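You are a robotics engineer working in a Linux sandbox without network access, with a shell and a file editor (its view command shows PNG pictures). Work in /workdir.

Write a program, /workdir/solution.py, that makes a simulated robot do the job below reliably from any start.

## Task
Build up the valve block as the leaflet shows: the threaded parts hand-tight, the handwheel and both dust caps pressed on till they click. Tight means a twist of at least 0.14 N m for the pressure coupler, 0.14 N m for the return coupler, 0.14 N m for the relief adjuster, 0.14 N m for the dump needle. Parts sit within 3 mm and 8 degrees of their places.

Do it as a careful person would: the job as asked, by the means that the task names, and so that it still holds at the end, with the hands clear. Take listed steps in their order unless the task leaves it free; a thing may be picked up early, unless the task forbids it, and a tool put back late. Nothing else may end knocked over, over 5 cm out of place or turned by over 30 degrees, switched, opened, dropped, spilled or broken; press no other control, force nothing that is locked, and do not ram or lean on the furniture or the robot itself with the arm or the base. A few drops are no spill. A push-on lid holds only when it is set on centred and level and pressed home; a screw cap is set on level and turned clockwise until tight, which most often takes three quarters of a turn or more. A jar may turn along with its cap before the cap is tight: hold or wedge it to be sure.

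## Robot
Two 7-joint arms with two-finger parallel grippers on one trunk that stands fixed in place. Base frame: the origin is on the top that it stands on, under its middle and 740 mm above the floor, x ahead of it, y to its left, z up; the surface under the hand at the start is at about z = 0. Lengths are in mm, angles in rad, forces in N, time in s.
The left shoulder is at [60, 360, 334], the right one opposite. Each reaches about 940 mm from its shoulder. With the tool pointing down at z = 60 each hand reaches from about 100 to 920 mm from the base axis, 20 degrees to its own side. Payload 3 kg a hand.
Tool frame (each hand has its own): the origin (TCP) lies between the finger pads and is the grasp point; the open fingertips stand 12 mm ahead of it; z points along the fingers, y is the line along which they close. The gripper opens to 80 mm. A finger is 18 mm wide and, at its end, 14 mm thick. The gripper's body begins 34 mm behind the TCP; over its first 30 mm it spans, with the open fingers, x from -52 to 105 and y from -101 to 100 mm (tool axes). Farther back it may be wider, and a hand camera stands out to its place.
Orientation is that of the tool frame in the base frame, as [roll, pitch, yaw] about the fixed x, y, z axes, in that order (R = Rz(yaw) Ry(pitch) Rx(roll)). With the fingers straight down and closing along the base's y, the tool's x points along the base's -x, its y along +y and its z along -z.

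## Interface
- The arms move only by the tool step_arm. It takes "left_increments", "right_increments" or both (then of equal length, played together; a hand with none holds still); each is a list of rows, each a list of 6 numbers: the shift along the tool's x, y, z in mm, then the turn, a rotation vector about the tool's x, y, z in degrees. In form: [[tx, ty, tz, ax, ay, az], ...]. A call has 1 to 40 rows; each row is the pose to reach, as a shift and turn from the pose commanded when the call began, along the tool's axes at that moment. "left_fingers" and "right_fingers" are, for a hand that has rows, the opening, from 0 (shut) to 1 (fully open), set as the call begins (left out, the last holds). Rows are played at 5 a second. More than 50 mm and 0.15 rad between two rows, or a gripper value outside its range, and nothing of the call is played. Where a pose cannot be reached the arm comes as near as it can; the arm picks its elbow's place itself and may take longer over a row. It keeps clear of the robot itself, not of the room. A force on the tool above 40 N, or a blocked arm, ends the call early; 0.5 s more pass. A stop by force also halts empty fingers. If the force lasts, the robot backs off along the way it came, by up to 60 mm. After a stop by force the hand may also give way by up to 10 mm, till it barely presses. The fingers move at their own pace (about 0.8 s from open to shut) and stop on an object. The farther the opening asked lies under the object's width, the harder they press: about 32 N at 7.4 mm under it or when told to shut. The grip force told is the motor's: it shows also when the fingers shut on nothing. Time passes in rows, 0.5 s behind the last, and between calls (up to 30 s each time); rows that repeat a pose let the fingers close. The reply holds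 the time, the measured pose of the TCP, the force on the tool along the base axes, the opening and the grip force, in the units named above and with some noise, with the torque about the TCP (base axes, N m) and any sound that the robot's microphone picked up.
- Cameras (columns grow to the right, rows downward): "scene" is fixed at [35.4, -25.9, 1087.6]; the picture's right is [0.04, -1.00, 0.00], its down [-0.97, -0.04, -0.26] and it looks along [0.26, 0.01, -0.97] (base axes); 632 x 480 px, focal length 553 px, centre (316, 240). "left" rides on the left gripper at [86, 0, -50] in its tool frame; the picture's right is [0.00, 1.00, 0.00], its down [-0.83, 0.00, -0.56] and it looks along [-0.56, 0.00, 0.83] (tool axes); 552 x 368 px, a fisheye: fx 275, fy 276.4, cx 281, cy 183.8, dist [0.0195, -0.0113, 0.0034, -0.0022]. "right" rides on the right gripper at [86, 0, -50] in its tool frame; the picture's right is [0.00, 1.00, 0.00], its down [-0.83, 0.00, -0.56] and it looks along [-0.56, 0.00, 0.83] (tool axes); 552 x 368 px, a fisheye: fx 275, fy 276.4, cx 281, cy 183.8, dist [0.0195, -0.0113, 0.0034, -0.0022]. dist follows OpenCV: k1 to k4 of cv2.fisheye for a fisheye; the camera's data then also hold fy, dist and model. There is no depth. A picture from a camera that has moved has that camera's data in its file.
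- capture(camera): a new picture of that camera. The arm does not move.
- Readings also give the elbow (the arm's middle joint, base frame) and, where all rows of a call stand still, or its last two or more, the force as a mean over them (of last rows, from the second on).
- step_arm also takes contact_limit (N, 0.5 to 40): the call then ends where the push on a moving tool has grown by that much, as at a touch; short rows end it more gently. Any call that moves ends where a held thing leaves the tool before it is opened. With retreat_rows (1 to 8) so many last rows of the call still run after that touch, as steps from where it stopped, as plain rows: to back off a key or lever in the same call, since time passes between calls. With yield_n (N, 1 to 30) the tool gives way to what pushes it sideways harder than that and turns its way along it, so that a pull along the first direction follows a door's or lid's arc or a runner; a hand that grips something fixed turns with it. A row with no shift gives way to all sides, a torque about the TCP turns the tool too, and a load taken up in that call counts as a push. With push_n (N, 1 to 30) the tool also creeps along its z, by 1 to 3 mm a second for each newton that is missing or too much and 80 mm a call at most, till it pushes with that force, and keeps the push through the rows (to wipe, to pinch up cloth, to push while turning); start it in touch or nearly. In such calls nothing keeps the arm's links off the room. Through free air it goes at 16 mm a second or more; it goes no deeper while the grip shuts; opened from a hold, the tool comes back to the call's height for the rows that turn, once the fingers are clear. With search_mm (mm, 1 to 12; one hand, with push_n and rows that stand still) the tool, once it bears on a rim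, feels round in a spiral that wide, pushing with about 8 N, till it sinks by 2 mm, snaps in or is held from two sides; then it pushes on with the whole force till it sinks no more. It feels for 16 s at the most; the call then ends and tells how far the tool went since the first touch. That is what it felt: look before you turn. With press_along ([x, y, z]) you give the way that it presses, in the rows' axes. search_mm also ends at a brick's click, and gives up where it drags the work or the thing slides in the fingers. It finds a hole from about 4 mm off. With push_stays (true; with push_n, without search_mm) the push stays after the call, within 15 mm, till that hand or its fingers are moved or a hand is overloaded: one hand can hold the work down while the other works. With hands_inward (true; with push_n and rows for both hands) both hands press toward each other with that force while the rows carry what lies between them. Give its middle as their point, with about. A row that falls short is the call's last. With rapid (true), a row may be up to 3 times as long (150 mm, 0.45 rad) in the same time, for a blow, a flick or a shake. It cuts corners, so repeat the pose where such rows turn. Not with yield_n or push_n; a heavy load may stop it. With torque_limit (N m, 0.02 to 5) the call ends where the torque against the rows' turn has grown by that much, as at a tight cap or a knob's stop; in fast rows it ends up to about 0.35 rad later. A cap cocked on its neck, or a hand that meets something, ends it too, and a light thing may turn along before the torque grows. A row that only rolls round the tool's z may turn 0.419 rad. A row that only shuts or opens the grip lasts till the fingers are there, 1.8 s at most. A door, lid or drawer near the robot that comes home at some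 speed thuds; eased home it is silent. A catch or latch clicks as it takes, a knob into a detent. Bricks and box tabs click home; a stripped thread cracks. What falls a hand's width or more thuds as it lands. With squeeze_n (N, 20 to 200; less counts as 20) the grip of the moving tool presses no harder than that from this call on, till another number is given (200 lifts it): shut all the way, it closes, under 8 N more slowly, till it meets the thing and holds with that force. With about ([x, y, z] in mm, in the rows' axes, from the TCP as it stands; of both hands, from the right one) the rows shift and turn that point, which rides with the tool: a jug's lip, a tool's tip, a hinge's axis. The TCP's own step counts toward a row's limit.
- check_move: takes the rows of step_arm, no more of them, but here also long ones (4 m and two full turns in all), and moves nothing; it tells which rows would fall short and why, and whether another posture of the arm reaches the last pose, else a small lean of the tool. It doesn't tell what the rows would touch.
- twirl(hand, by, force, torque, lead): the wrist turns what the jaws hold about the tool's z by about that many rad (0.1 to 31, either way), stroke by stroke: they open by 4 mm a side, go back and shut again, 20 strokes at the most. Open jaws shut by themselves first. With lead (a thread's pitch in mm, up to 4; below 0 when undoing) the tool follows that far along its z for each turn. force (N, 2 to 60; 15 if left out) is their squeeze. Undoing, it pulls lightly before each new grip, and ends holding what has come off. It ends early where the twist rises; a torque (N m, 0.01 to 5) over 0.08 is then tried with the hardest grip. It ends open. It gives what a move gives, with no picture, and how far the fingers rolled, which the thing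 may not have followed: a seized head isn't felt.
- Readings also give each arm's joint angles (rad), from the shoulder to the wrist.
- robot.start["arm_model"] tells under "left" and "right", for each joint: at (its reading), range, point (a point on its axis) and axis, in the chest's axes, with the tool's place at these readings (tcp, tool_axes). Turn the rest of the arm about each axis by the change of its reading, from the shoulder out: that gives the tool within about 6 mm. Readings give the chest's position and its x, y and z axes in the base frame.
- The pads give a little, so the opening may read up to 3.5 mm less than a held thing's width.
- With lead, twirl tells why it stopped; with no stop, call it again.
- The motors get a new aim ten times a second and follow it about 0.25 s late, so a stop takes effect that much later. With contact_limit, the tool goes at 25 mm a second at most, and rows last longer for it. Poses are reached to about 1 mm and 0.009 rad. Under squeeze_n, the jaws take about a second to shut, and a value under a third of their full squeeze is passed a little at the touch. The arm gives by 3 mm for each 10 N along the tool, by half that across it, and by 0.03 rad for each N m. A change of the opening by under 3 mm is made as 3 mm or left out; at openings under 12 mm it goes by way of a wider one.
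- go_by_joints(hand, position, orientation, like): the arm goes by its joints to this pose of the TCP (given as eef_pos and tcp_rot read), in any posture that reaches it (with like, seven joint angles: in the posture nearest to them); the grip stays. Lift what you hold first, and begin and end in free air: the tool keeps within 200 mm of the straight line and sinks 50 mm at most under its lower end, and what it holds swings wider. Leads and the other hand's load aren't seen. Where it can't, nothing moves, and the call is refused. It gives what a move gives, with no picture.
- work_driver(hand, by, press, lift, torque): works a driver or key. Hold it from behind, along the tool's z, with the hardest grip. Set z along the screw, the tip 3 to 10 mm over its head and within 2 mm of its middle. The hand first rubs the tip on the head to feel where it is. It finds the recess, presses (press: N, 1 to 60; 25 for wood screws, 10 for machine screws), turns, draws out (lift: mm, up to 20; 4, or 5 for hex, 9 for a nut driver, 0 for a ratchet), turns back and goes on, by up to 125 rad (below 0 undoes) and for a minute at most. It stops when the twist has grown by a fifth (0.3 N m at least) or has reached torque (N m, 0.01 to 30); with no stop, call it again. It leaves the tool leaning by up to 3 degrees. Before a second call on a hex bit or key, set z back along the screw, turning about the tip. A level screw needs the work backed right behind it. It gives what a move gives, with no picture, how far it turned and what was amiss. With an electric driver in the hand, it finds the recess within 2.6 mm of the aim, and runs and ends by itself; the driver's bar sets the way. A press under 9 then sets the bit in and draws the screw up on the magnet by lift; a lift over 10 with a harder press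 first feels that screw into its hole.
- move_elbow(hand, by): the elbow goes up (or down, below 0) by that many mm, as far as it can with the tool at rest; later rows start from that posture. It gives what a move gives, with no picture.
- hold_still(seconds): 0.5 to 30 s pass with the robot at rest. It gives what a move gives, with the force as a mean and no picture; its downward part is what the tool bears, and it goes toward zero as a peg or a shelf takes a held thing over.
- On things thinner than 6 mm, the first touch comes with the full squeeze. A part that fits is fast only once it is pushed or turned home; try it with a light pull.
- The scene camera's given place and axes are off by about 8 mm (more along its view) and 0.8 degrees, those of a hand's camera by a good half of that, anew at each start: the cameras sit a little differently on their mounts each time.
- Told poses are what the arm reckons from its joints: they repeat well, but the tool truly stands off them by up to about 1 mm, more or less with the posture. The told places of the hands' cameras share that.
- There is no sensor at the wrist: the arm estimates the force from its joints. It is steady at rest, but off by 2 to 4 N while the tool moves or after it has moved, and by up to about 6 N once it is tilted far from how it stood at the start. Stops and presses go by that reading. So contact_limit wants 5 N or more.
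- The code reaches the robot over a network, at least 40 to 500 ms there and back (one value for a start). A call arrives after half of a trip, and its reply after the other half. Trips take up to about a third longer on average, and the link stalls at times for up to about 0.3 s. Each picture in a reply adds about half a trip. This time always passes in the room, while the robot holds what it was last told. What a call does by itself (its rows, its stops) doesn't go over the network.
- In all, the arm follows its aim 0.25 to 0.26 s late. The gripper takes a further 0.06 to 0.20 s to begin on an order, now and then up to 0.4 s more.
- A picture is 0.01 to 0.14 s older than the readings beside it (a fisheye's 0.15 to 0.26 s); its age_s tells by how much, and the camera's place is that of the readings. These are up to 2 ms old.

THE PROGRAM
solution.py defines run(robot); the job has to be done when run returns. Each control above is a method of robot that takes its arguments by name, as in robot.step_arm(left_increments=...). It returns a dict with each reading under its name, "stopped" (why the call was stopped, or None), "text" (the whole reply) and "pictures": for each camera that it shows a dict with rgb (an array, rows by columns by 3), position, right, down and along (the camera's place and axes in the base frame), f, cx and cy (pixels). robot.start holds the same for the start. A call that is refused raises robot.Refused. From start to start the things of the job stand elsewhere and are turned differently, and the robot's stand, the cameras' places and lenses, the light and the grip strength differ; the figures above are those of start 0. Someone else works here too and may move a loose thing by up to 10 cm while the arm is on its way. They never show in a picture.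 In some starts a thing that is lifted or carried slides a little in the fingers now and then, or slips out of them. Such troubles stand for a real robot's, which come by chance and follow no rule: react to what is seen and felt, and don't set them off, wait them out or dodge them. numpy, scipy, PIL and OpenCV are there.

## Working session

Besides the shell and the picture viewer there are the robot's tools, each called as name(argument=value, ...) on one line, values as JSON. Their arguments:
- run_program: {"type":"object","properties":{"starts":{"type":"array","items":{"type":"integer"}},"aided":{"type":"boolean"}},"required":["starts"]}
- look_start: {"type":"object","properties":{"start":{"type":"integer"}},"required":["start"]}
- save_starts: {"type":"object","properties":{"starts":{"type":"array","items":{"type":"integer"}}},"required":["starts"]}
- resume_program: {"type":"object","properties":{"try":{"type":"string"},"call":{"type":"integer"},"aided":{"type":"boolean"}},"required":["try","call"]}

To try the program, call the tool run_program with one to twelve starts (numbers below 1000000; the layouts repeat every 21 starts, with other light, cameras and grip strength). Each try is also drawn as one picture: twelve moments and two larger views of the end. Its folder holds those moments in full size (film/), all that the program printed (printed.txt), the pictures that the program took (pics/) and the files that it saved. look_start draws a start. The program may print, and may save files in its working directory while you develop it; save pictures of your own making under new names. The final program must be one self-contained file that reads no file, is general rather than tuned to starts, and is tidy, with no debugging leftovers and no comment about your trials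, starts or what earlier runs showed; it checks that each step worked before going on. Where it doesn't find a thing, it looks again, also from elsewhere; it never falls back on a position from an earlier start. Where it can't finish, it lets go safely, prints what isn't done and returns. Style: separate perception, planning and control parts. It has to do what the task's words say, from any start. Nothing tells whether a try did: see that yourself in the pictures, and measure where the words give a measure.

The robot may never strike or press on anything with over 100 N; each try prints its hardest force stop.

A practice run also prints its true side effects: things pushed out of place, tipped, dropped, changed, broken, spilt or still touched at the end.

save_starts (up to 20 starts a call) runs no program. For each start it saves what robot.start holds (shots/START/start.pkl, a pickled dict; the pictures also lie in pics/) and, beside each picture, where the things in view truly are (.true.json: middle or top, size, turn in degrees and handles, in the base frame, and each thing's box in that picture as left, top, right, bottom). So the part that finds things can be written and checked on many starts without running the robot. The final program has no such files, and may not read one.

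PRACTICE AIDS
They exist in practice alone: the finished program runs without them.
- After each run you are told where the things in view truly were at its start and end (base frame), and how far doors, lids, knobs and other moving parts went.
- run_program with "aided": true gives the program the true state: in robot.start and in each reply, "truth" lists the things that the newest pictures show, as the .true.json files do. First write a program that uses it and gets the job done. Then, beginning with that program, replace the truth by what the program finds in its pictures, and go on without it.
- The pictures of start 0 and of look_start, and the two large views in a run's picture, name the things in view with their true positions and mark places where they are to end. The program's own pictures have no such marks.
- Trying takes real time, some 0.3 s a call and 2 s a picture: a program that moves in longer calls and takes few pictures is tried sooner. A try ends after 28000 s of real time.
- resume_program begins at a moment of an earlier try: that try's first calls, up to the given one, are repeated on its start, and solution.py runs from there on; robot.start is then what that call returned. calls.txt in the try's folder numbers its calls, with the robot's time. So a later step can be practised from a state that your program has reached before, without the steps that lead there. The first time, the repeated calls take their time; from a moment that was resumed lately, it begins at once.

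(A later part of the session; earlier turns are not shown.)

```bash
cd /workdir && cat src/00_head.py src/10_parts.py src/20_view.py
```

```text
"""Builds up the valve block as its leaflet shows.

Layout of this file: geometry and the catalogue of parts, perception, planning, control, the job.
Lengths are in mm, in the robot's base frame unless a name says otherwise; angles in degrees,
joint angles in rad.
"""
from contextlib import contextmanager, suppress
from copy import deepcopy
from dataclasses import dataclass, field, replace
from functools import lru_cache
from itertools import compress, product

import cv2
import numpy as np
from scipy import ndimage
from scipy.optimize import least_squares
from scipy.sparse.csgraph import dijkstra
from scipy.spatial.transform import Rotation

HANDS = ("left", "right")
UP = np.array([0.0, 0.0, 1.0])
DOWN = np.diag([-1.0, 1.0, -1.0])            # fingers down, hand camera on the robot's side
RANDOM = np.random.default_rng(0)


class Trouble(Exception):
    """A step did not work out; the message says which and how."""


# ======================================================================================
# Geometry
# ======================================================================================

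def turn(axis, degrees):
    """The rotation about x, y or z by this angle, or the rotations by these angles."""
    return Rotation.from_rotvec(np.multiply.outer(np.radians(degrees), np.eye(3)["xyz".index(axis)])).as_matrix()


def unit(v):
    v = np.asarray(v, float)
    return v / np.maximum(np.linalg.norm(v, axis=-1, keepdims=True), 1e-9)


def nearest_rotation(matrix):
    u, _, vt = np.linalg.svd(matrix)
    return u @ vt


def frame_along(axis):
    """A rotation whose third column is this axis, and whose second column is level."""
    side = np.cross(UP, axis)
    side = unit(side) if np.linalg.norm(side) > 1e-4 else np.array([0.0, 1.0, 0.0])
    return np.column_stack([np.cross(side, axis), side, axis])


def angle_between(a, b):
    return float(np.degrees(np.arccos(np.clip(unit(a) @ unit(b), -1, 1))))


@dataclass
class Pose:
    p: np.ndarray
    R: np.ndarray

    def __matmul__(self, other):
        return Pose(self.p + self.R @ other.p, self.R @ other.R)

    def apply(self, points):
        return np.asarray(points, float) @ self.R.T + self.p

    def inverse(self):
        return Pose(-self.R.T @ self.p, self.R.T)

    def shifted(self, by):
        return Pose(self.p + by, self.R)

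    @property
    def z(self):
        return self.R[:, 2]


def nudged(figures):
    """A motion, from three shifts and a rotation vector in degrees."""
    return Pose(np.array(figures[:3], float), cv2.Rodrigues(np.radians(np.array(figures[3:6], float)))[0])


def figures_of(motion):
    return np.r_[motion.p, Rotation.from_matrix(motion.R).as_rotvec(degrees=True)]


@dataclass
class Solid:
    """A box with rounded upright edges; with the largest rounding it is a cylinder."""
    pose: Pose
    half: tuple
    rounding: float = 0.0

    def grown(self, by):
        return Solid(self.pose, tuple(half + by for half in self.half), self.rounding + by)


def box(frame, low, high, rounding=0.0):
    low, high = np.array(low, float), np.array(high, float)
    return Solid(Pose(frame.apply((low + high) / 2), frame.R), tuple((high - low) / 2), rounding)


def cylinder(frame, radius, low, high):
    return box(frame, (-radius, -radius, low), (radius, radius, high), radius)


def level(x, y, z=0.0, yaw=0.0):
    return Pose(np.array([x, y, z], float), turn("z", yaw))


def distance_to(solids, points):
    """Signed distance from each point to the nearest of the solids."""
    nearest = np.full(points.shape[:-1], np.inf)
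    for solid in solids:
        local = np.abs((points - solid.pose.p) @ solid.pose.R) - solid.half
        x, y, z = local[..., 0] + solid.rounding, local[..., 1] + solid.rounding, local[..., 2]
        flat = np.hypot(np.maximum(x, 0), np.maximum(y, 0)) + np.minimum(np.maximum(x, y), 0) - solid.rounding
        gap = np.hypot(np.maximum(flat, 0), np.maximum(z, 0)) + np.minimum(np.maximum(flat, z), 0)
        nearest = np.minimum(nearest, gap)
    return nearest


def first_hit(solids, origin, rays):
    """How far each unit ray goes till it meets one of the solids, and which one it meets."""
    depth, which = np.full(rays.shape[:-1], np.inf), np.full(rays.shape[:-1], -1)
    for index, solid in enumerate(solids):
        start, way = (origin - solid.pose.p) @ solid.pose.R, rays @ solid.pose.R + 1e-12
        a, b = (-start - solid.half) / way, (-start + solid.half) / way
        enter, leave = np.minimum(a, b), np.maximum(a, b)
        enter = np.maximum(np.maximum(enter[..., 0], enter[..., 1]), enter[..., 2])
        leave = np.minimum(np.minimum(leave[..., 0], leave[..., 1]), leave[..., 2])
        if solid.rounding == solid.half[0]:
            flat = way[..., 0] ** 2 + way[..., 1] ** 2
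            middle = -(way[..., 0] * start[..., 0] + way[..., 1] * start[..., 1]) / flat
            outside = start[..., 0] ** 2 + start[..., 1] ** 2 - solid.rounding ** 2
            chord = np.sqrt(np.maximum(middle ** 2 - outside / flat, 0))
            enter, leave = np.maximum(enter, middle - chord), np.minimum(leave, middle + chord)
        met = (enter < leave) & (enter > 0) & (enter < depth)
        depth[met], which[met] = enter[met], index
    return depth, which


def in_sight(solids, eye, points, slack=1.5):
    """Which points have none of the solids between them and the eye."""
    towards = points - eye
    return first_hit(solids, eye, unit(towards))[0] > np.linalg.norm(towards, axis=-1) - slack


def grid(*axes):
    """All combinations of the values along each axis, one to a row."""
    return np.stack(np.meshgrid(*axes, indexing="ij"), -1).reshape(-1, len(axes)).astype(float)


# ======================================================================================
# The catalogue: parts, fixtures and the leaflet's steps
# ======================================================================================

@dataclass(frozen=True, eq=False)
class Kind:
    """A sort of part: a stack of round bands from its foot up."""
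    name: str
    finish: str
    bands: tuple                             # each as top and radius, and its finish if that differs
    grip: float                              # the height at which the fingers take it best
    spots: tuple = (None, None)              # radius and finish of a disc on its foot, and on its top
    hexagon: int = -1                        # the band that is six-sided; its radius is to the flats
    lean: float = 0.0                        # when it lies, its top end sinks by this angle
    reversible: bool = False                 # both its ends are alike

    @property
    def height(self):
        return self.bands[-1][0]

    @property
    def radius(self):
        return max(radius for _, _, radius in self.sections())

    @property
    def size(self):
        """How far it reaches from its centre."""
        return np.hypot(self.radius, self.height / 2)

    @property
    def twirl_opening(self):
        return 2.32 * self.radius_at(self.grip - 8) + 10

    def sections(self):
        """Bottom, top and outermost radius of each band."""
        bottoms = [0] + [band[0] for band in self.bands]
        return [(bottom, top, radius / np.cos(np.pi / 6) if index == self.hexagon else radius)
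                for index, (bottom, (top, radius, *_)) in enumerate(zip(bottoms, self.bands))]

    def radius_at(self, heights):
        tops, radii = np.array([band[:2] for band in self.bands]).T
        return radii[np.minimum(np.searchsorted(tops, heights), len(tops) - 1)]

    def resting(self, floor_point, yaw, tilt):
        """Its pose when it rests with its middle over this point, tilted so far towards this yaw."""
        R = turn("z", yaw) @ turn("y", tilt)
        ends = np.array([section[:2] for section in self.sections()]) - self.height / 2
        depth = (np.array([[band[1]] for band in self.bands]) * np.hypot(*R[:2, 2]) - ends * R[2, 2]).max()
        return Pose(floor_point + depth * UP - R[:, 2] * self.height / 2, R)


CHECK_POPPET = Kind("check poppet", "steel", ((2, 5), (12, 7), (42, 3.5)), 36, lean=7)
RELIEF_POPPET = Kind("relief poppet", "brass", ((2, 6), (12, 8.5), (42, 4.5)), 36, lean=8)
CHECK_SPRING = Kind("check spring", "coil", ((32, 6.8),), 26, spots=((4.3, "coil"),) * 2, reversible=True)
RELIEF_SPRING = Kind("relief spring", "red", ((32, 8.3),), 26, spots=((5.3, "red"),) * 2, reversible=True)
PRESSURE_COUPLER = Kind("pressure coupler", "brass", ((9, 10), (24, 13.5), (32, 12), (56, 15), (66, 12, "steel")), 46,
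                        spots=((7.5, "black"), (8.5, "black")), hexagon=1)
RETURN_COUPLER = Kind("return coupler", "steel", ((9, 10), (24, 13.5), (37, 12), (56, 9)), 39,
                      spots=((7.5, "black"), (4.8, "black")), hexagon=1, lean=7)
ADJUSTER = Kind("relief adjuster", "black", ((9, 11.5), (38, 16)), 34, spots=(None, (7.5, "red")))
NEEDLE = Kind("dump needle", "steel", ((7, 2.5), (17, 9), (32, 12), (44, 8), (56, 5)), 35, hexagon=2)
WHEEL = Kind("dump handwheel", "yellow", ((17, 20),), 15, spots=((5.3, "yellow"), (6.8, "black")))
RED_CAP = Kind("pressure dust cap", "red", ((18, 15.2),), 15, spots=((12.3, "red"), None))
BLUE_CAP = Kind("return dust cap", "blue", ((19, 12.5), (23, 13.3)), 17, spots=((9.5, "blue"), None))

PORTS = {"P": (28, 36, 10.4), "T": (28, -36, 10.4), "RELIEF": (-28, 36, 12), "DUMP": (-28, -36, 9.6)}


@dataclass(frozen=True)
class Step:
    """A part to be fitted: its foot is brought down to `entry`, and ends at the height `home`."""
    kind: Kind
    port: str
    fastening: str
    entry: float
    home: float

    def __str__(self):
        return f"{self.kind.name} at {self.port}"


STEPS = (
    Step(CHECK_POPPET, "P", "none", 38, 30), Step(CHECK_POPPET, "T", "none", 38, 30),
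    Step(RELIEF_POPPET, "RELIEF", "none", 38, 30),
    Step(CHECK_SPRING, "P", "none", 48, 42), Step(CHECK_SPRING, "T", "none", 48, 42),
    Step(RELIEF_SPRING, "RELIEF", "none", 48, 42),
    Step(PRESSURE_COUPLER, "P", "screw", 56, 50.5), Step(RETURN_COUPLER, "T", "screw", 56, 50.5),
    Step(ADJUSTER, "RELIEF", "screw", 56, 51), Step(NEEDLE, "DUMP", "screw", 47, 42),
    Step(WHEEL, "DUMP", "press", 88, 86),
    Step(RED_CAP, "P", "press", 112, 108.5), Step(BLUE_CAP, "T", "press", 91.5, 88.5),
)
KINDS = tuple(dict.fromkeys(step.kind for step in STEPS))
TIGHT = 0.25                                 # N m; safely over the 0.14 that the leaflet asks for
THREAD_PITCH = 1.5
PRESS_FORCE = 30
SEAT_TOLERANCE = 3.0
ATTEMPTS, SEARCHES = 8, 4
PROBES = [np.zeros(3)] + [radius * turn("z", yaw + 25 * radius)[:, 0] for radius in (1.1, 2.2) for yaw in range(0, 720, 144)]


@dataclass(frozen=True, eq=False)
class Fixture:
    """A box that stands on the bench, with holes (x, y, radius) in its top."""
    name: str
    size: tuple                              # half its length, half its width, its height
    corner: float
    aside: float                             # how far to the left of the block its place is
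    holes: tuple


BLOCK = Fixture("valve block", (57.5, 72.5, 60), 6, 0, tuple(PORTS.values()))
POPPET_BOARD = Fixture("poppet board", (55, 85, 20), 10, 235,
                       tuple((x, y, r) for x in (28, -28) for y, r in ((55, 7.7), (0, 7.7), (-55, 9.2))))
COUPLER_BOARD = Fixture("coupler board", (62, 75, 24), 10, -235,
                        ((32, 38, 10.7), (32, -38, 10.7), (-32, 38, 12.2), (-32, -38, 9.7)))
FIXTURES = (BLOCK, POPPET_BOARD, COUPLER_BOARD)
LEAFLET_WIDTH, LEAFLET_HEIGHT, LEAFLET_LEAN = 420, 297, 27
WORK_AREA = ((-290, -600, 0), (330, 600, 0))  # corners, from the block, of what the hands can serve of the bench
LOOSE_HEIGHT = 78                            # no loose part stands taller than this


@dataclass(eq=False)
class Item:
    """A part as it was seen: the pose of its foot, with z along the part."""
    kind: Kind
    pose: Pose
    support: float = 0.0                     # how much of the pictures it accounts for
    match: float = 0.0                       # that as a share of what it would at best

    @property
    def centre(self):
        return self.pose.apply((0, 0, self.kind.height / 2))

    @property
    def top(self):
        """The height of its highest point, or a little more."""
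        return self.centre[2] + abs(self.pose.z[2]) * self.kind.height / 2 + np.hypot(*self.pose.z[:2]) * self.kind.radius

    @property
    def bottom(self):
        return 2 * self.centre[2] - self.top

    @property
    def tilt(self):
        return angle_between(self.pose.z, UP)

    @property
    def stands(self):
        """On its foot or on its head."""
        return abs(self.tilt - 90) > 82

    def reversed(self):
        return Item(self.kind, self.pose @ Pose(self.kind.height * UP, turn("y", 180)), self.support, self.match)

    def solids(self):
        return [cylinder(self.pose, radius, bottom, top) for bottom, top, radius in self.kind.sections()]

    def hull(self):
        return cylinder(self.pose, self.kind.radius, 0, self.kind.height)


def lacking(items):
    """The kinds of which the job takes more than there are among these parts."""
    return [kind for kind in KINDS if sum(item.kind is kind for item in items) < sum(step.kind is kind for step in STEPS)]


@dataclass
class Bench:
    """What is known of the things on the bench."""
    block: Pose = None
    leaflet: Pose = None                     # the middle of its lower edge, x pointing behind it
    loose: list = field(default_factory=list)
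    fitted: list = field(default_factory=list)

    def unfitted(self):
        return lacking(self.fitted)

    def missing(self):
        return lacking(self.fitted + self.loose)

    def place(self, fixture):
        return self.block @ level(0, fixture.aside)

    def seat(self, step, height):
        return self.block @ level(*PORTS[step.port][:2], height)

    def stack(self, step):
        """The parts that are at a step's port."""
        return [item for item in self.fitted if np.linalg.norm((item.pose.p - self.seat(step, 0).p)[:2]) < 10]

    def mouth(self, step):
        """The height of the topmost thing at a step's port."""
        return max([BLOCK.size[2]] + [item.top for item in self.stack(step)])

    def bodies(self):
        """The block, the boards and the block's base plate."""
        solids = [box(self.place(f), (-f.size[0], -f.size[1], 0), f.size, f.corner) for f in FIXTURES]
        return solids + [box(self.block, (-72.5, -112.5, 0), (72.5, 112.5, 10))]

    def hardware(self):
        """The clamps and bolts that hold the block."""
        block = self.block
        return ([box(block, (-12.5, -95, 10), (12.5, 95, 27))]
                + [cylinder(block @ level(0, y), 6, 10, 33) for y in (-83.5, 83.5)]
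                + [cylinder(block @ level(x, y), 7, 10, 16) for x, y in grid((-63.5, 63.5), (-103.5, 103.5))])

    def stand(self, margin=0.0):
        """The leaflet and its stand."""
        face, side = Pose(self.leaflet.p, self.leaflet.R @ turn("y", LEAFLET_LEAN)), LEAFLET_WIDTH / 2 + margin
        return [box(face, (-margin, -side, -20), (60, side, LEAFLET_HEIGHT + margin)),
                box(self.leaflet, (60, -side, 0), (195 + margin, side, 120))]

    def furniture(self):
        """The sign on its post at the bench's far corner, and the things on the next bench."""
        return [box(self.block, (410, -900, 0), (900, -190, 720)), box(self.block, (-400, -2000, 0), (500, -950, 320))]

    def mat(self):
        return box(self.block, (-370, -670, -200), (440, 655, 200))

    def holes(self):
        return [cylinder(self.place(f) @ level(x, y), radius + 2, f.size[2] - 1, f.size[2] + 1)
                for f in FIXTURES for x, y, radius in f.holes]

    def prints(self):
        """Where there are coloured marks that are no parts: on the leaflet and on the block's sides."""
        return self.stand(8) + [box(self.block, (-60, -75, 12), (60, 75, 59))]

    def fixed(self):
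        return self.bodies() + self.hardware() + (self.stand() if self.leaflet else [])

    def parts(self):
        return [solid for item in self.loose + self.fitted for solid in item.solids()]

    def obstacles(self, without=()):
        if self.leaflet is None:
            return [box(level(0, 0), (-500, -1500, 0), (1500, 1500, LEAFLET_HEIGHT)),
                    box(level(0, 0), (650, -1500, 0), (1500, 100, 720))]
        return (self.bodies() + self.hardware() + self.stand(6) + self.furniture()
                + [item.hull() for item in self.loose if item not in without]
                + [solid for item in self.fitted if item not in without for solid in item.solids()
                   if solid.pose.p[2] + solid.half[2] > BLOCK.size[2]])

    def has_room_for(self, item):
        """Whether a part could be where it seems to be, clear of the other things and resting on something."""
        heights = np.linspace(2, item.kind.height - 2, 7)
        axis = item.pose.apply(np.outer(heights, UP))
        return distance_to(self.fixed() + self.parts(), axis).min() > 0 and self.floor(axis).max() > item.bottom - 2

    def floor(self, points):
        """The height of what a part would stand on at these places."""
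        above = np.c_[points[:, :2], np.full(len(points), 100.0)]
        return 100 - np.minimum(first_hit(self.bodies(), above, np.tile(-UP, (len(points), 1)))[0], 100)


# ======================================================================================
# Perception: pictures, and fitting outlines to their edges
# ======================================================================================

FINGER_CORNERS = (grid((-9, 9), (0, 14), (-8, 11)),
                  np.r_[grid((-10, 10), (3, 16), (-5,)), grid((-11, 11), (12, 31), (-25, -40))])


def sample(image, pixels):
    """The image's values at these places, which may lie between pixels; zero outside."""
    flat = np.ascontiguousarray(pixels, np.float32).reshape(1, -1, 2)
    pieces = [cv2.remap(image, flat[:, i:i + 30000], None, cv2.INTER_LINEAR)[0] for i in range(0, flat.shape[1], 30000)]
    return np.concatenate(pieces or [image[0, :0]]).reshape(pixels.shape[:-1] + image.shape[2:]).astype(np.float32)


class View:
    """A picture of a hand's fisheye camera, with the pose of that camera."""

    def __init__(self, hand, picture, tool, mount, opening):
        self.hand, self.tool, self.camera = hand, tool, tool @ mount
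        self.focal, self.centre = np.float32([picture["f"], picture["fy"]]), np.float32([picture["cx"], picture["cy"]])
        self.fisheye = np.float32(picture["dist"])
        self.fine = cv2.GaussianBlur(np.asarray(picture["rgb"], np.uint16) * 256, (0, 0), 0.7)
        self.grain = max(float(np.median(np.linalg.norm(np.diff(self.rgb[::4], axis=1), axis=-1))), 0.8)
        self.open = self._open_part(opening)

    @property
    def rgb(self):
        return self.fine.astype(np.float32) / 256

    def colours(self, pixels):
        return sample(self.fine, pixels) / 256

    def _stretch(self, angle):
        """How much farther from the picture's middle the lens puts a ray than its angle alone would."""
        square, (k1, k2, k3, k4) = np.minimum(angle * angle, 1.7), self.fisheye
        return 1 + square * (k1 + square * (k2 + square * (k3 + square * k4)))

    def lens(self, points):
        """Pixels of points that are given in the camera's own frame."""
        x, y, z = points[..., 0], points[..., 1], points[..., 2]
        aside = np.sqrt(x * x + y * y + 1e-9)
        angle = np.arctan2(aside, z)
        scale, pixels = angle * self._stretch(angle) / aside, np.empty(x.shape + (2,), x.dtype)
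        pixels[..., 0] = x * scale * self.focal[0] + self.centre[0]
        pixels[..., 1] = y * scale * self.focal[1] + self.centre[1]
        return pixels

    def project(self, points):
        return self.lens(np.float32(points @ self.camera.R) - np.float32(self.camera.p @ self.camera.R))

    def rays(self, pixels):
        flat = (pixels - self.centre) / self.focal
        angle = bent = np.maximum(np.linalg.norm(flat, axis=-1, keepdims=True), 1e-9)
        for _ in range(3):
            angle = bent / self._stretch(angle)
        return np.concatenate([flat * np.sin(angle) / bent, np.cos(angle)], -1) @ self.camera.R.T

    def _open_part(self, opening):
        """Marks the pixels that lie within the lens's circle and show nothing of the hand."""
        rows, columns = np.indices(self.fine.shape[:2])
        mask = (np.hypot(columns - self.centre[0], rows - self.centre[1]) < 1.02 * self.focal[0]).astype(np.uint8)
        mask[-30:] = 0
        for side, corners in product((1, -1), FINGER_CORNERS):
            pixels = self.project(self.tool.apply((corners + (0, opening / 2, 0)) * (1, side, 1)))
            cv2.fillConvexPoly(mask, cv2.convexHull(np.int32(pixels + 0.5)), 0)
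        return cv2.erode(mask, np.ones((5, 5)), borderValue=0)

    def sees(self, points, solids=()):
        """Which points lie in the open part of the picture with none of the solids before them."""
        return in_sight(solids, self.camera.p, points) & (sample(self.open, self.project(points)) > 0.5)

    def edges_near(self, pixels, normals, reach):
        """For each pixel the offset along its normal to the best edge, and a weight for it."""
        offsets = np.arange(-reach - 2, reach + 2.01, 0.5)
        line_of = pixels[:, None] + offsets[:, None] * normals[:, None]
        before, after = (self.colours(line_of + side * normals[:, None, ::-1] * (1, -1)) for side in (-1, 1))
        profile, offsets = before + after, offsets[2:-2]
        across, along = (profile[:, 2:] - profile[:, :-2]) / 2, (after - before)[:, 1:-1] / 2
        strength = np.maximum(np.linalg.norm(across, axis=-1) - np.linalg.norm(along, axis=-1), 0) / self.grain
        before, here, after = strength[:, :-2], strength[:, 1:-1], strength[:, 2:]
        merit = np.sqrt(here) * ((here >= before) & (here > after)) * np.exp(-0.5 * (offsets / reach) ** 2)
        best = (np.arange(len(pixels)), merit.argmax(1))
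        shift = 0.25 * (after - before)[best] / np.maximum((2 * here - before - after)[best], 1e-6)
        return offsets[best[1]] + np.clip(shift, -0.25, 0.25), np.clip((merit[best] ** 2 - 1.2) / 4, 0, 1)


def ring(radius, z, x=0.0, y=0.0, step=2.5):
    """An outline is an array of points, each with its tangent. This one is a level circle."""
    angles = np.linspace(0, 2 * np.pi, max(8, int(2 * np.pi * radius / step)), endpoint=False)
    c, s, zero = np.cos(angles), np.sin(angles), np.zeros_like(angles)
    return np.c_[x + radius * c, y + radius * s, zero + z, -s, c, zero]


def line(start, end, step=5.0):
    way = np.subtract(end, start)
    count = max(1, round(np.linalg.norm(way) / step))
    return np.c_[start + way * (np.arange(count)[:, None] + 0.5) / count, np.tile(unit(way), (count, 1))]


def rectangle(half_x, half_y, z, corner):
    """The straight sides of a level rectangle whose corners are cut."""
    return np.vstack([line((s * half_x, corner - half_y, z), (s * half_x, half_y - corner, z)) for s in (1, -1)]
                     + [line((corner - half_x, s * half_y, z), (half_x - corner, s * half_y, z)) for s in (1, -1)])


def trace(view, pose, outline):
    """Pixels and normals of an outline that stands at this pose in the camera's frame."""
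    pixels = view.lens(pose.apply(outline[:, :3]))
    along = unit(view.lens(pose.apply(outline[:, :3] + 0.2 * outline[:, 3:])) - pixels)
    return pixels, along[:, ::-1] * (1, -1)


def align(views, outlines, place, guess, leeway, reaches):
    """Fit figures so that outlines fall on the edges of their views, one outline for each view.

    place(figures) gives the outlines' poses in their cameras' frames, outlines(poses) what can be seen
    of them there. Returns the figures, and for each view the share of its outline that found an edge.
    """
    figures, leeway = np.array(guess, float), np.asarray(leeway, float)
    for reach in reaches:
        poses, pulls = place(figures), []
        for view, pose, outline in zip(views, poses, outlines(poses)):
            pixels, normals = trace(view, pose, outline)
            offsets, weights = view.edges_near(pixels, normals, reach)
            pulls.append((outline[:, :3], normals, pixels + normals * offsets[:, None], weights))

        def misses(trial):
            return np.concatenate([((view.lens(pose.apply(points)) - targets) * normals).sum(1)
                                   for view, pose, (points, normals, targets, _) in zip(views, place(trial), pulls)])

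        miss, weights = misses(figures), np.concatenate([pull[3] for pull in pulls])
        slope = np.array([(misses(figures + 0.05 * step) - miss) / 0.05 for step in np.eye(len(figures))]).T
        change = np.zeros(len(figures))
        for _ in range(4):
            trust = weights / (1 + ((miss + slope @ change) / (0.35 * reach)) ** 2)
            change = -np.linalg.solve(slope.T * trust @ slope + np.diag(leeway ** -2.0),
                                      slope.T * trust @ miss + (figures - guess) * leeway ** -2.0)
        figures = figures + change
    found = np.split(weights * (np.abs(miss + slope @ change) < 1), np.cumsum([len(pull[3]) for pull in pulls])[:-1])
    return figures, np.array([share.mean() if len(share) else 0.0 for share in found])
```

```bash
cd /workdir && cat src/25_scene.py src/30_match.py
```

```text
# ======================================================================================
# Perception: the block, the boards, the leaflet and the cameras' own seats
# ======================================================================================

def fixture_outline(fixture):
    half_x, half_y, height = fixture.size
    return np.vstack([rectangle(half_x, half_y, height, fixture.corner)]
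                     + [ring(radius, height, x, y) for x, y, radius in fixture.holes])


def fixture_matches(views, fixture, yaw, xs, ys):
    """For each place of a grid, how well a bright top with the fixture's dark holes is seen there."""
    cell = xs[1] - xs[0]
    span = [cell * np.arange(-((half + 12) // cell), (half + 12) // cell + 1) for half in fixture.size[:2]]
    points = (grid(*span, (0,)) @ turn("z", yaw)).reshape(len(span[0]), len(span[1]), 3)
    body = box(level(0, 0), -np.array(fixture.size), fixture.size, fixture.corner)
    holes = [cylinder(level(x, y), radius, -50, 50) for x, y, radius in fixture.holes]
    pattern = np.clip(0.5 - np.maximum(distance_to([body], points), -distance_to(holes, points)) / 4, 0, 1)
    xs, ys = (np.arange(along[0] + more[0], along[-1] + more[-1] + 1, cell) for along, more in zip((xs, ys), span))
    plane, matches = grid(xs, ys, fixture.size[2:]).reshape(len(xs), len(ys), 3), []
    for view in views:
        pixels = view.project(plane)
        match = cv2.matchTemplate(view.colours(pixels)[..., 0], pattern.astype(np.float32), cv2.TM_CCOEFF_NORMED)
        shown = cv2.matchTemplate(sample(view.open, pixels), np.ones(pattern.shape, np.float32), cv2.TM_CCORR)
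        matches.append(ndimage.maximum_filter(match * (shown > 0.8 * pattern.size), 5) + 0.2 * match)
    return np.sort(matches, 0)[-2:].transpose(1, 2, 0) @ (0.3, 0.7)


def find_block(views, cell=3):
    """Where the block stands with a board to each side of it, or None."""
    xs, ys = np.arange(120, 480, cell), np.arange(-420, 420, cell)
    best, best_match = None, 0.5
    for yaw in (0, -5, 5):
        shifts = [turn("z", yaw) @ (0, fixture.aside, 0) for fixture in FIXTURES]
        match = np.mean([fixture_matches(views, fixture, yaw, xs + shift[0], ys + shift[1])
                         for fixture, shift in zip(FIXTURES, shifts)], 0)
        if match.max() > best_match:
            best, best_match = level(*grid(xs, ys)[match.argmax()], 0, yaw), match.max()
    return best


def seen_outline(view, bench, fixtures=FIXTURES):
    """The fixtures' edges, in the block's frame, that a view shows."""
    outline = np.vstack([fixture_outline(fixture) + (0, fixture.aside, 0, 0, 0, 0) for fixture in fixtures])
    return outline[view.sees(bench.block.apply(outline[:, :3]) + UP, bench.fixed() + bench.parts())]


def calibrate(views, bench, mounts):
    """Correct the block's place and the cameras' mounts, so that the fixtures' edges fit all views.

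    Returns the typical share of the edges that were found.
    """
    outlines = [seen_outline(view, bench) for view in views]

    def unpack(figures):
        return (bench.block @ level(*figures[:2], 0, figures[2]),
                {hand: mounts[hand] @ nudged(part) for hand, part in zip(HANDS, figures[3:].reshape(2, 6))})

    def place(figures):
        block, trial = unpack(figures)
        return [(view.tool @ trial[view.hand]).inverse() @ block for view in views]

    leeway = [8, 8, 3] + [5, 5, 6, 0.6, 0.6, 0.6] * 2
    figures, shares = align(views, lambda poses: outlines, place, np.zeros(15), leeway, (14, 10, 7, 5, 3, 2, 1.5, 1.5))
    bench.block, corrected = unpack(figures)
    mounts.update(corrected)
    for view in views:
        view.camera = view.tool @ mounts[view.hand]
    return float(np.median(shares))


def block_drift(view, bench):
    """How far from its known place this view shows the block: the arm's own error in this posture."""
    outline = seen_outline(view, bench, [BLOCK])
    return align([view], lambda poses: [outline], lambda drift: [view.camera.inverse() @ bench.block.shifted(drift)],
                 np.zeros(3), (0.3, 0.3, 0.2), (4, 2, 1.5))[0]


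def leaflet_outline(inset):
    """The edges of the leaflet's face, drawn in by so much."""
    side, top = LEAFLET_WIDTH / 2 - inset, LEAFLET_HEIGHT - inset
    corners = np.array([(0, -side, inset), (0, side, inset), (0, side, top), (0, -side, top)]) @ turn("y", LEAFLET_LEAN).T
    return np.vstack([line(a, b, 20) for a, b in zip(corners, np.roll(corners, -1, 0))])


def find_leaflet(views, block):
    """Where the leaflet's white face stands out from what lies round it, or None."""
    inner, outer = leaflet_outline(14)[:, :3], leaflet_outline(-16)[:, :3]
    outer[outer[:, 2] < 0] = outer[outer[:, 2] < 0] * (0, 1, 0) + (-18, 0, 0)
    places = grid(range(80, 330, 12), range(-330, 331, 15), (0,)) + block.p
    best, best_contrast = None, 0.25
    whites = [np.percentile(view.rgb[::4, ::4, 0], 95) for view in views]
    for yaw in range(-35, 36, 5):
        means = []
        for points in (inner, outer):
            total, count = np.zeros(len(places)), np.full(len(places), 10.0)
            for view, white in zip(views, whites):
                pixels = view.project(places[:, None] + points @ turn("z", yaw).T)
                seen, brightness = sample(view.open, pixels), np.minimum(view.colours(pixels)[..., 0] / white, 1)
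                total, count = total + (seen * brightness).sum(1), count + seen.sum(1)
            means.append((total + 5) / count)
        contrast = means[0] - means[1]
        if contrast.max() > best_contrast:
            best, best_contrast = level(*places[contrast.argmax()], yaw), contrast.max()
    return best and fit_leaflet(views, best, (9, 6, 4, 3))


def fit_leaflet(views, guess, reaches):
    outline = leaflet_outline(0)

    def place(figures):
        return [view.camera.inverse() @ guess @ level(*figures[:2], 0, figures[2]) for view in views]

    seen = [outline[view.sees(guess.apply(outline[:, :3]))] for view in views]
    x, y, yaw = align(views, lambda poses: seen, place, np.zeros(3), (12, 12, 4), reaches)[0]
    return guess @ level(x, y, 0, yaw)


# ======================================================================================
# Perception: the parts
# ======================================================================================

MATERIALS = {                                # typical tints, their spread, how often it looks like its background
    "steel": ((-0.05, -0.01, 0.2), (0.08, 0.05, 0.45), 0.25),
    "dull steel": ((-0.3, -0.04, -0.2), (0.3, 0.06, 0.4), 0.6),
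    "coil": ((-0.06, 0.0, -0.05), (0.08, 0.05, 0.5), 0.3),
    "black": ((-0.04, 0.0, -0.5), (0.1, 0.05, 0.6), 0.05),
    "brass": ((0.13, -0.55, 0.05), (0.14, 0.17, 0.45), 0.05),
    "dull brass": ((-0.2, -0.53, -0.45), (0.3, 0.14, 0.35), 0.1),
    "red": ((1.0, -0.07, -0.2), (0.25, 0.07, 0.45), 0.05),
    "blue": ((-0.47, 0.52, 0.1), (0.2, 0.1, 0.35), 0.05),
    "yellow": ((0.16, -1.2, 0.3), (0.09, 0.28, 0.3), 0.05)}
LAYERS = tuple(MATERIALS) + ("upright edges", "slanting edges", "plain")
GREYS, METALS = 4, (LAYERS.index("steel"), LAYERS.index("brass"))     # a metal is dull where it mirrors the bench
CLEAR_MATCH, FAINT_MATCH, LEAST_SUPPORT = 0.22, 0.13, 100
EDGE_WORTH = 2.5                             # a length of edge counts as much as a strip of surface this wide


def tints(rgb):
    """Log ratios of red and of blue to green, and the log brightness."""
    red, green, blue = np.moveaxis(np.log(rgb + 14), -1, 0)
    return np.stack([red - green, blue - green, (red + green + blue) / 3], -1)


def likelihood(deviation, spread):
    """The log density of deviations from a typical tint, with tails longer than a bell's."""
    spread = np.array(spread, np.float32)
    return -4 * np.log1p(np.square(deviation) @ spread ** -2 / 5) - np.log(spread).sum()


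@lru_cache(maxsize=2000)
def sketch(kind, polar, distance):
    """What shows of a part, in its own frame, from a place at this angle to its axis, over its x.

    Returns points on its surface with their normals, materials and areas, and its edges with their lengths.
    """
    solids = [cylinder(level(0, 0), band[1] * (1.05 if index == kind.hexagon else 1), section[0], section[1])
              for index, (band, section) in enumerate(zip(kind.bands, kind.sections()))]
    side, middle = turn("y", polar), kind.height / 2 * UP
    eye, step = middle + distance * side[:, 2], np.sqrt(kind.radius * (kind.height + kind.radius) / 110)
    span = step * np.arange(0.5 - 44 // step, 44 // step)
    rays = unit(middle + grid(span, span, (0,)) @ side.T - eye)
    depth, band = first_hit(solids, eye, rays)
    points, band = (eye + rays * np.minimum(depth, 1e4)[:, None])[band >= 0], band[band >= 0]
    radius = np.hypot(points[:, 0], points[:, 1])
    flat = radius < np.array([solid.rounding for solid in solids])[band] - 0.01
    normals = np.where(flat[:, None], UP * np.sign(eye[2] - points[:, 2:]), unit(points * (1, 1, 0)))
    materials = np.array([LAYERS.index((*entry, kind.finish)[2]) for entry in kind.bands])[band]
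    edges = []
    for end, spot in zip((0, kind.height), kind.spots):
        if spot:
            materials[flat & (radius < spot[0]) & (np.abs(points[:, 2] - end) < 0.1)] = LAYERS.index(spot[1])
            edges.append(ring(spot[0], end, step=step))
    for solid in solids:
        low, high = solid.pose.p[2] + np.array([-1, 1]) * solid.half[2]
        edges += [ring(solid.rounding, z, step=step) for z in (low, high)]
        if eye[0] > solid.rounding * 1.5:
            x = solid.rounding ** 2 / eye[0]
            y = np.sqrt(solid.rounding ** 2 - x * x)
            edges += [line((x, side, low), (x, side, high), step) for side in (-y, y)]
    edges = np.vstack(edges)
    edges = edges[in_sight([solid.grown(-0.15) for solid in solids], eye, edges[:, :3], 0)]
    lengths = step * np.linalg.norm(np.cross(edges[:, 3:], unit(eye - edges[:, :3])), axis=1)
    return np.c_[points, normals], materials, step ** 2, edges, lengths


class Clues:
    """What each pixel of a view says for or against each material, and where it shows edges.

    All that is known to be there is background; what stands before it and differs from it is a clue.
    Wary clues, for finding parts that might be anywhere, leave out where the background is not plain.
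    """

    def __init__(self, view, bench, robot, wary=True):
        self.view, self.wary, self.solids, self.unclaimed = view, wary, bench.fixed() + robot, view.open.copy()
        tint = tints(view.rgb)
        faces, busy, printed = self._faces(bench, robot)
        busy, printed = busy & wary, printed & wary
        mat = tint[(faces == 0) & (view.open > 0)]
        tint[..., 2] -= np.median(mat[:, 2] if len(mat) > 500 else tint[..., 2])
        layers = [likelihood(tint - np.float32(typical), spread) for typical, spread, _ in MATERIALS.values()]
        vivid = np.max(layers[GREYS:], 0) > np.max(layers[:GREYS], 0) + 2
        plain = likelihood(tint - self._background(tint, faces, vivid), (0.06, 0.03, 0.12))
        plain = np.maximum(plain, np.max(layers, 0) - 3)
        for index, (_, _, alike) in enumerate(MATERIALS.values()):
            odds = np.log(alike + (1 - alike) * np.exp(np.minimum(layers[index] - plain, 5))) / 3
            layers[index] = np.where(busy if index < GREYS else printed, np.minimum(odds, 0), odds)
        layers += [edges * ~busy for edges in self._edges(tint)] + [~busy]
        self.layers = np.vstack([np.uint8(128.5 + 127 * np.clip(layer * view.open, -1, 1)) for layer in layers])

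    def _faces(self, bench, robot):
        """Numbers the known face that each pixel shows; marks where none is plain, and where there is print."""
        height, width = self.view.open.shape
        rays = self.view.rays(grid(np.arange(0.5, height, 2), np.arange(0.5, width, 2))[:, ::-1])
        eye, bodies = self.view.camera.p, bench.bodies()
        depth, which = first_hit(bodies + [s.grown(1.5) for s in self.solids[len(bodies):]], eye, rays)
        floor = -eye[2] / np.minimum(rays[:, 2], -1e-3)
        which[depth > floor] = -1
        points = eye + rays * np.minimum(depth, floor)[:, None]
        beyond = distance_to([bench.mat()], points) > 0
        faces = np.where((which >= len(bodies)) | beyond, 99, 0)
        for index, body in enumerate(bodies):
            outward = np.abs(body.pose.inverse().apply(points[which == index])) - body.half
            faces[which == index] = 1 + 3 * index + outward.argmax(1)
        faces[distance_to(bench.holes(), points) < 0] = 99
        printed = beyond | (distance_to(bench.prints(), points) < 0)
        faces, printed = (cv2.resize(np.uint8(mask).reshape(height // 2, -1), (width, height), interpolation=0)
                          for mask in (faces, printed))
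        highest, lowest = cv2.dilate(faces, np.ones((7, 7))), cv2.erode(faces, np.ones((7, 7)))
        return faces, (highest != lowest) | (highest == 99), printed > 0

    def _background(self, tint, faces, vivid):
        usual = np.zeros((100, 3), np.float32)
        for face in np.unique(faces):
            usual[face] = np.median(tint[faces == face], 0)
        rest = (tint - usual[faces])[::4, ::4]
        unknown = (vivid | (faces == 99) | (self.view.open == 0))[::4, ::4]
        rest[unknown] = RANDOM.choice((-1, 1), (unknown.sum(), 1)) * 0.3
        window = int(np.clip(2000 / self.view.camera.p[2], 5, 14)) * 2 + 1
        rest = cv2.medianBlur(np.uint8(np.clip(128.5 + 128 * rest, 0, 255)), window)
        return usual[faces] + cv2.resize(np.float32(rest), faces.shape[::-1]) / 128 - 1

    @staticmethod
    def _edges(tint):
        """The edges' strength, from 0 to 1 as against those near by, times the cosine and sine of twice their angle."""
        tint = cv2.GaussianBlur(tint * np.float32((1, 1, 1.3)), (0, 0), 0.6)
        gx, gy = (cv2.Scharr(tint, -1, *order) for order in ((1, 0), (0, 1)))
        upright, slanting = (gx * gx - gy * gy).sum(-1), 2 * (gx * gy).sum(-1)
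        strength = np.sqrt(np.hypot(upright, slanting)) + 1e-6
        rival = np.maximum(cv2.dilate(strength, np.ones((5, 5))), cv2.dilate(strength, np.ones((11, 11))) / 2)
        scale = strength * np.hypot(rival, 4 * np.median(strength))
        return upright / scale, slanting / scale

    def read(self, pixels, layers):
        """The clues, from -1 to 1, in these layers at these pixels."""
        height = len(self.unclaimed)
        rows = np.minimum(np.maximum(pixels[..., 1], 0), height - 1) + np.float32(layers * height)
        columns = np.ascontiguousarray(np.broadcast_to(pixels[..., 0], rows.shape))
        if not rows.size:
            return rows
        return (cv2.remap(self.layers, columns, rows, cv2.INTER_LINEAR, borderValue=128).reshape(rows.shape) - np.float32(128)) / 127

    def shows(self, points, size=0.0):
        """Which of these points, that lie within so far of the first, could give a clue."""
        solids = in_line(self.solids, self.view.camera.p, points[0], size) if size else self.solids[:4]
        shown = sample(self.unclaimed, self.view.project(points)) > 0.5
        shown[shown] = in_sight(solids, self.view.camera.p, points[shown])
        return shown

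    def claim(self, item):
        """Takes the pixels of a part out of the search for others."""
        for bottom, top, radius in item.kind.sections():
            rims = item.pose.apply(np.r_[ring(radius + 1.5, bottom - 1), ring(radius + 1.5, top + 1)][:, :3])
            if self.view.sees(rims, in_line(self.solids, self.view.camera.p, item.centre, item.kind.size)).any():
                cv2.fillConvexPoly(self.unclaimed, cv2.convexHull(np.int32(self.view.project(rims) + 0.5)), 0)
        self.layers.reshape(len(LAYERS), *self.unclaimed.shape)[:, self.unclaimed == 0] = 128

    def probes(self, item):
        """The points of a part that could give a clue, from its centre, with the layer to read and the weight of each."""
        camera, centre = self.view.camera, item.centre
        eye = (camera.p - centre) @ item.pose.R
        distance = np.linalg.norm(eye)
        surface, layers, area, edges, lengths = sketch(item.kind, 3 * round(angle_between(eye, UP) / 3),
                                                       round(1.25 ** round(np.log(distance) / np.log(1.25))))
        pose = item.pose @ level(0, 0, 0, np.degrees(np.arctan2(eye[1], eye[0])))
        points, normals = pose.apply(surface[:, :3]), surface[:, 3:] @ pose.R.T
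        rays = unit(points - camera.p)
        layers = layers + (np.isin(layers, METALS) & (rays[:, 2] < 2 * (rays * normals).sum(1) * normals[:, 2]))
        x, y = trace(self.view, camera.inverse() @ pose, edges)[1].T
        points = np.vstack([points] + [pose.apply(edges[:, :3])] * 2)
        layers = np.r_[layers, np.repeat([len(MATERIALS), len(MATERIALS) + 1], len(edges))]
        weights = np.r_[np.full(len(surface), area), EDGE_WORTH * np.r_[lengths * (x * x - y * y), lengths * 2 * x * y]]
        worth = np.r_[np.full(len(surface), area), EDGE_WORTH / 2 * np.r_[lengths, lengths]]
        shown, nearness = self.shows(np.r_[[centre], points], item.kind.size)[1:], min(1.0, 200 / distance)
        worth *= np.maximum(self.read(self.view.project(points), LAYERS.index("plain")), np.where((GREYS <= layers) & (layers < len(MATERIALS)), 1, 0.2))
        return points[shown] - centre, layers[shown], weights[shown] * nearness, worth[shown].sum() * nearness


def in_line(solids, eye, point, size):
    """Those of the solids that may hide something within so far of a point from the eye."""
    centres = np.array([solid.pose.p for solid in solids]) - eye
    aside = np.linalg.norm(np.cross(centres, unit(point - eye)), axis=1)
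    near = aside < size + np.linalg.norm([solid.half for solid in solids], axis=1)
    return [solid for solid, is_near in zip(solids, near) if is_near]


def fit_part(clues, item, freedoms, schedule):
    """Move a part to where the clues speak most for it.

    A freedom is a shift and a turn about its centre; the schedule holds the sizes of the steps along
    them, and how many are tried to each side.
    """
    for size, count in schedule:
        steps = size * grid(*[range(-count, count + 1)] * len(freedoms)) @ np.array(freedoms, float)
        turns = Rotation.from_rotvec(steps[:, 3:], degrees=True).as_matrix()
        support, most, centre = np.zeros(len(steps)), 100.0, item.centre
        for clue in clues:
            points, layers, weights, worth = clue.probes(item)
            camera = clue.view.camera
            local = np.float32(camera.R.T @ turns) @ np.float32(points.T)
            local += np.float32((centre + steps[:, :3] - camera.p) @ camera.R)[..., None]
            support += clue.read(clue.view.lens(local.transpose(0, 2, 1)), layers) @ np.float32(weights)
            most += worth
        best = np.argmax(support - 1e-3 * np.abs(steps).sum(1))
        pose = Pose(centre + steps[best, :3], turns[best]) @ item.pose.shifted(-centre)
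        item = Item(item.kind, pose, support[best], support[best] / most)
    return item


SLIDE = ((1, 0, 0, 0, 0, 0), (0, 1, 0, 0, 0, 0))
LIFT = ((0, 0, 1, 0, 0, 0),)
SPIN = ((0, 0, 0, 0, 0, 3),)


def agreement(clues, bench, points):
    """For each material, and each of these points, how far the views agree that it shows over that point."""
    floor, result = bench.floor(points), 0
    for height in (8, 18, 30):
        places = points * (1, 1, 0) + np.outer(floor + height, UP)
        total, count = np.zeros((len(MATERIALS), len(points))), np.ones(len(points))
        for clue in clues:
            near = np.flatnonzero(np.linalg.norm(places - clue.view.camera.p, axis=1) < 480)
            near = near[clue.shows(places[near])]
            total[:, near] += np.sqrt(np.maximum(clue.read(clue.view.project(places[near]), np.arange(len(MATERIALS))[:, None]), 0))
            count[near] += 1
        result = np.maximum(result, total / count)
    return result


def identify(clues, bench, point, kinds):
    """The best fit of one of these kinds to what is seen near a point, however it stands or lies there, or None."""
    spots = point + grid((0, -12, 12), (0, -12, 12), (bench.floor(point[None])[0] + 20,))
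    clues = sorted(clues, key=lambda clue: np.linalg.norm(clue.view.camera.p - point) / (clue.shows(spots, 20).mean() + 0.01))[:4]
    floors = np.unique(bench.floor(spots).round())

    def best_of(kind, ways):
        rough = [fit_part(clues[:3], Item(kind, kind.resting(point + floor * UP, *way)), SLIDE, ((4, 4),))
                 for way in ways for floor in floors]
        return max((fit_part(clues, item, SLIDE + SPIN * (not item.stands), ((2, 2), (0.8, 1), (0.4, 1)))
                    for item in sorted(rough, key=lambda item: -item.support)[:2]), key=lambda item: item.support)

    fits = [best_of(kind, [(0, 0)]) for kind in kinds]
    if max(fits, key=lambda item: item.support).match < 0.65:
        fits += [best_of(kind, [(yaw, 90 + kind.lean) for yaw in range(0, 360 - 180 * kind.reversible, 30)]) for kind in kinds]
    return max(filter(bench.has_room_for, fits), key=lambda item: item.support, default=None)


def claim(clues, item):
    for clue in clues:
        clue.claim(item)


def refit(clues, item):
    """A part that rests on something, fitted anew near its known pose."""
    return fit_part(clues, item, SLIDE + SPIN * (not item.stands), ((1.5, 2), (0.6, 1), (0.3, 1)))


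def review(clues, bench):
    """Claims the clues of all known parts, and forgets the loose ones that are plainly gone."""
    for item in bench.fitted:
        claim(clues, item)
    for item in sorted(bench.loose, key=lambda item: -item.kind.size):
        fit = refit(clues, item)
        if fit.match < 0 and -fit.support > item.kind.radius * item.kind.height / 8:
            bench.loose.remove(item)
        else:
            claim(clues, item)


def discover(clues, bench, low, high):
    """Adds to the loose parts those between these corners that account for clues which nothing has claimed."""
    xs, ys = np.arange(low[0], high[0], 4), np.arange(low[1], high[1], 4)
    points, around = grid(xs, ys, (0,)), grid(*[range(-16, 17, 4)] * 2, (0,))
    heat = ndimage.gaussian_filter(agreement(clues, bench, points).max(0).reshape(len(xs), len(ys)), 0.8)
    peaks = np.flatnonzero((heat == ndimage.maximum_filter(heat, 7)) & (heat > 0.12))
    doubtful = []
    for point in points[peaks[np.argsort(-heat.flat[peaks])]]:
        if not bench.missing():
            break
        local = ndimage.gaussian_filter(agreement(clues, bench, point + around).reshape(-1, 9, 9), (0, 0.8, 0.8))
        strengths = dict(zip(MATERIALS, local.max((1, 2))))
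        kinds = [kind for kind in bench.unfitted() if strengths[kind.finish] > 0.4 * local.max()]
        if kinds and local[:, 3:6, 3:6].max() > 0.12:
            item = identify(clues, bench, point, kinds)
            if item is None or item.support < LEAST_SUPPORT:
                continue
            if item.match > CLEAR_MATCH:
                bench.loose.append(item)
                claim(clues, item)
            elif item.match > FAINT_MATCH:
                doubtful.append(item)
    for item in sorted(doubtful, key=lambda item: -item.match):
        if item.kind in bench.missing() and refit(clues, item).match > FAINT_MATCH:
            bench.loose.append(item)
            claim(clues, item)
```

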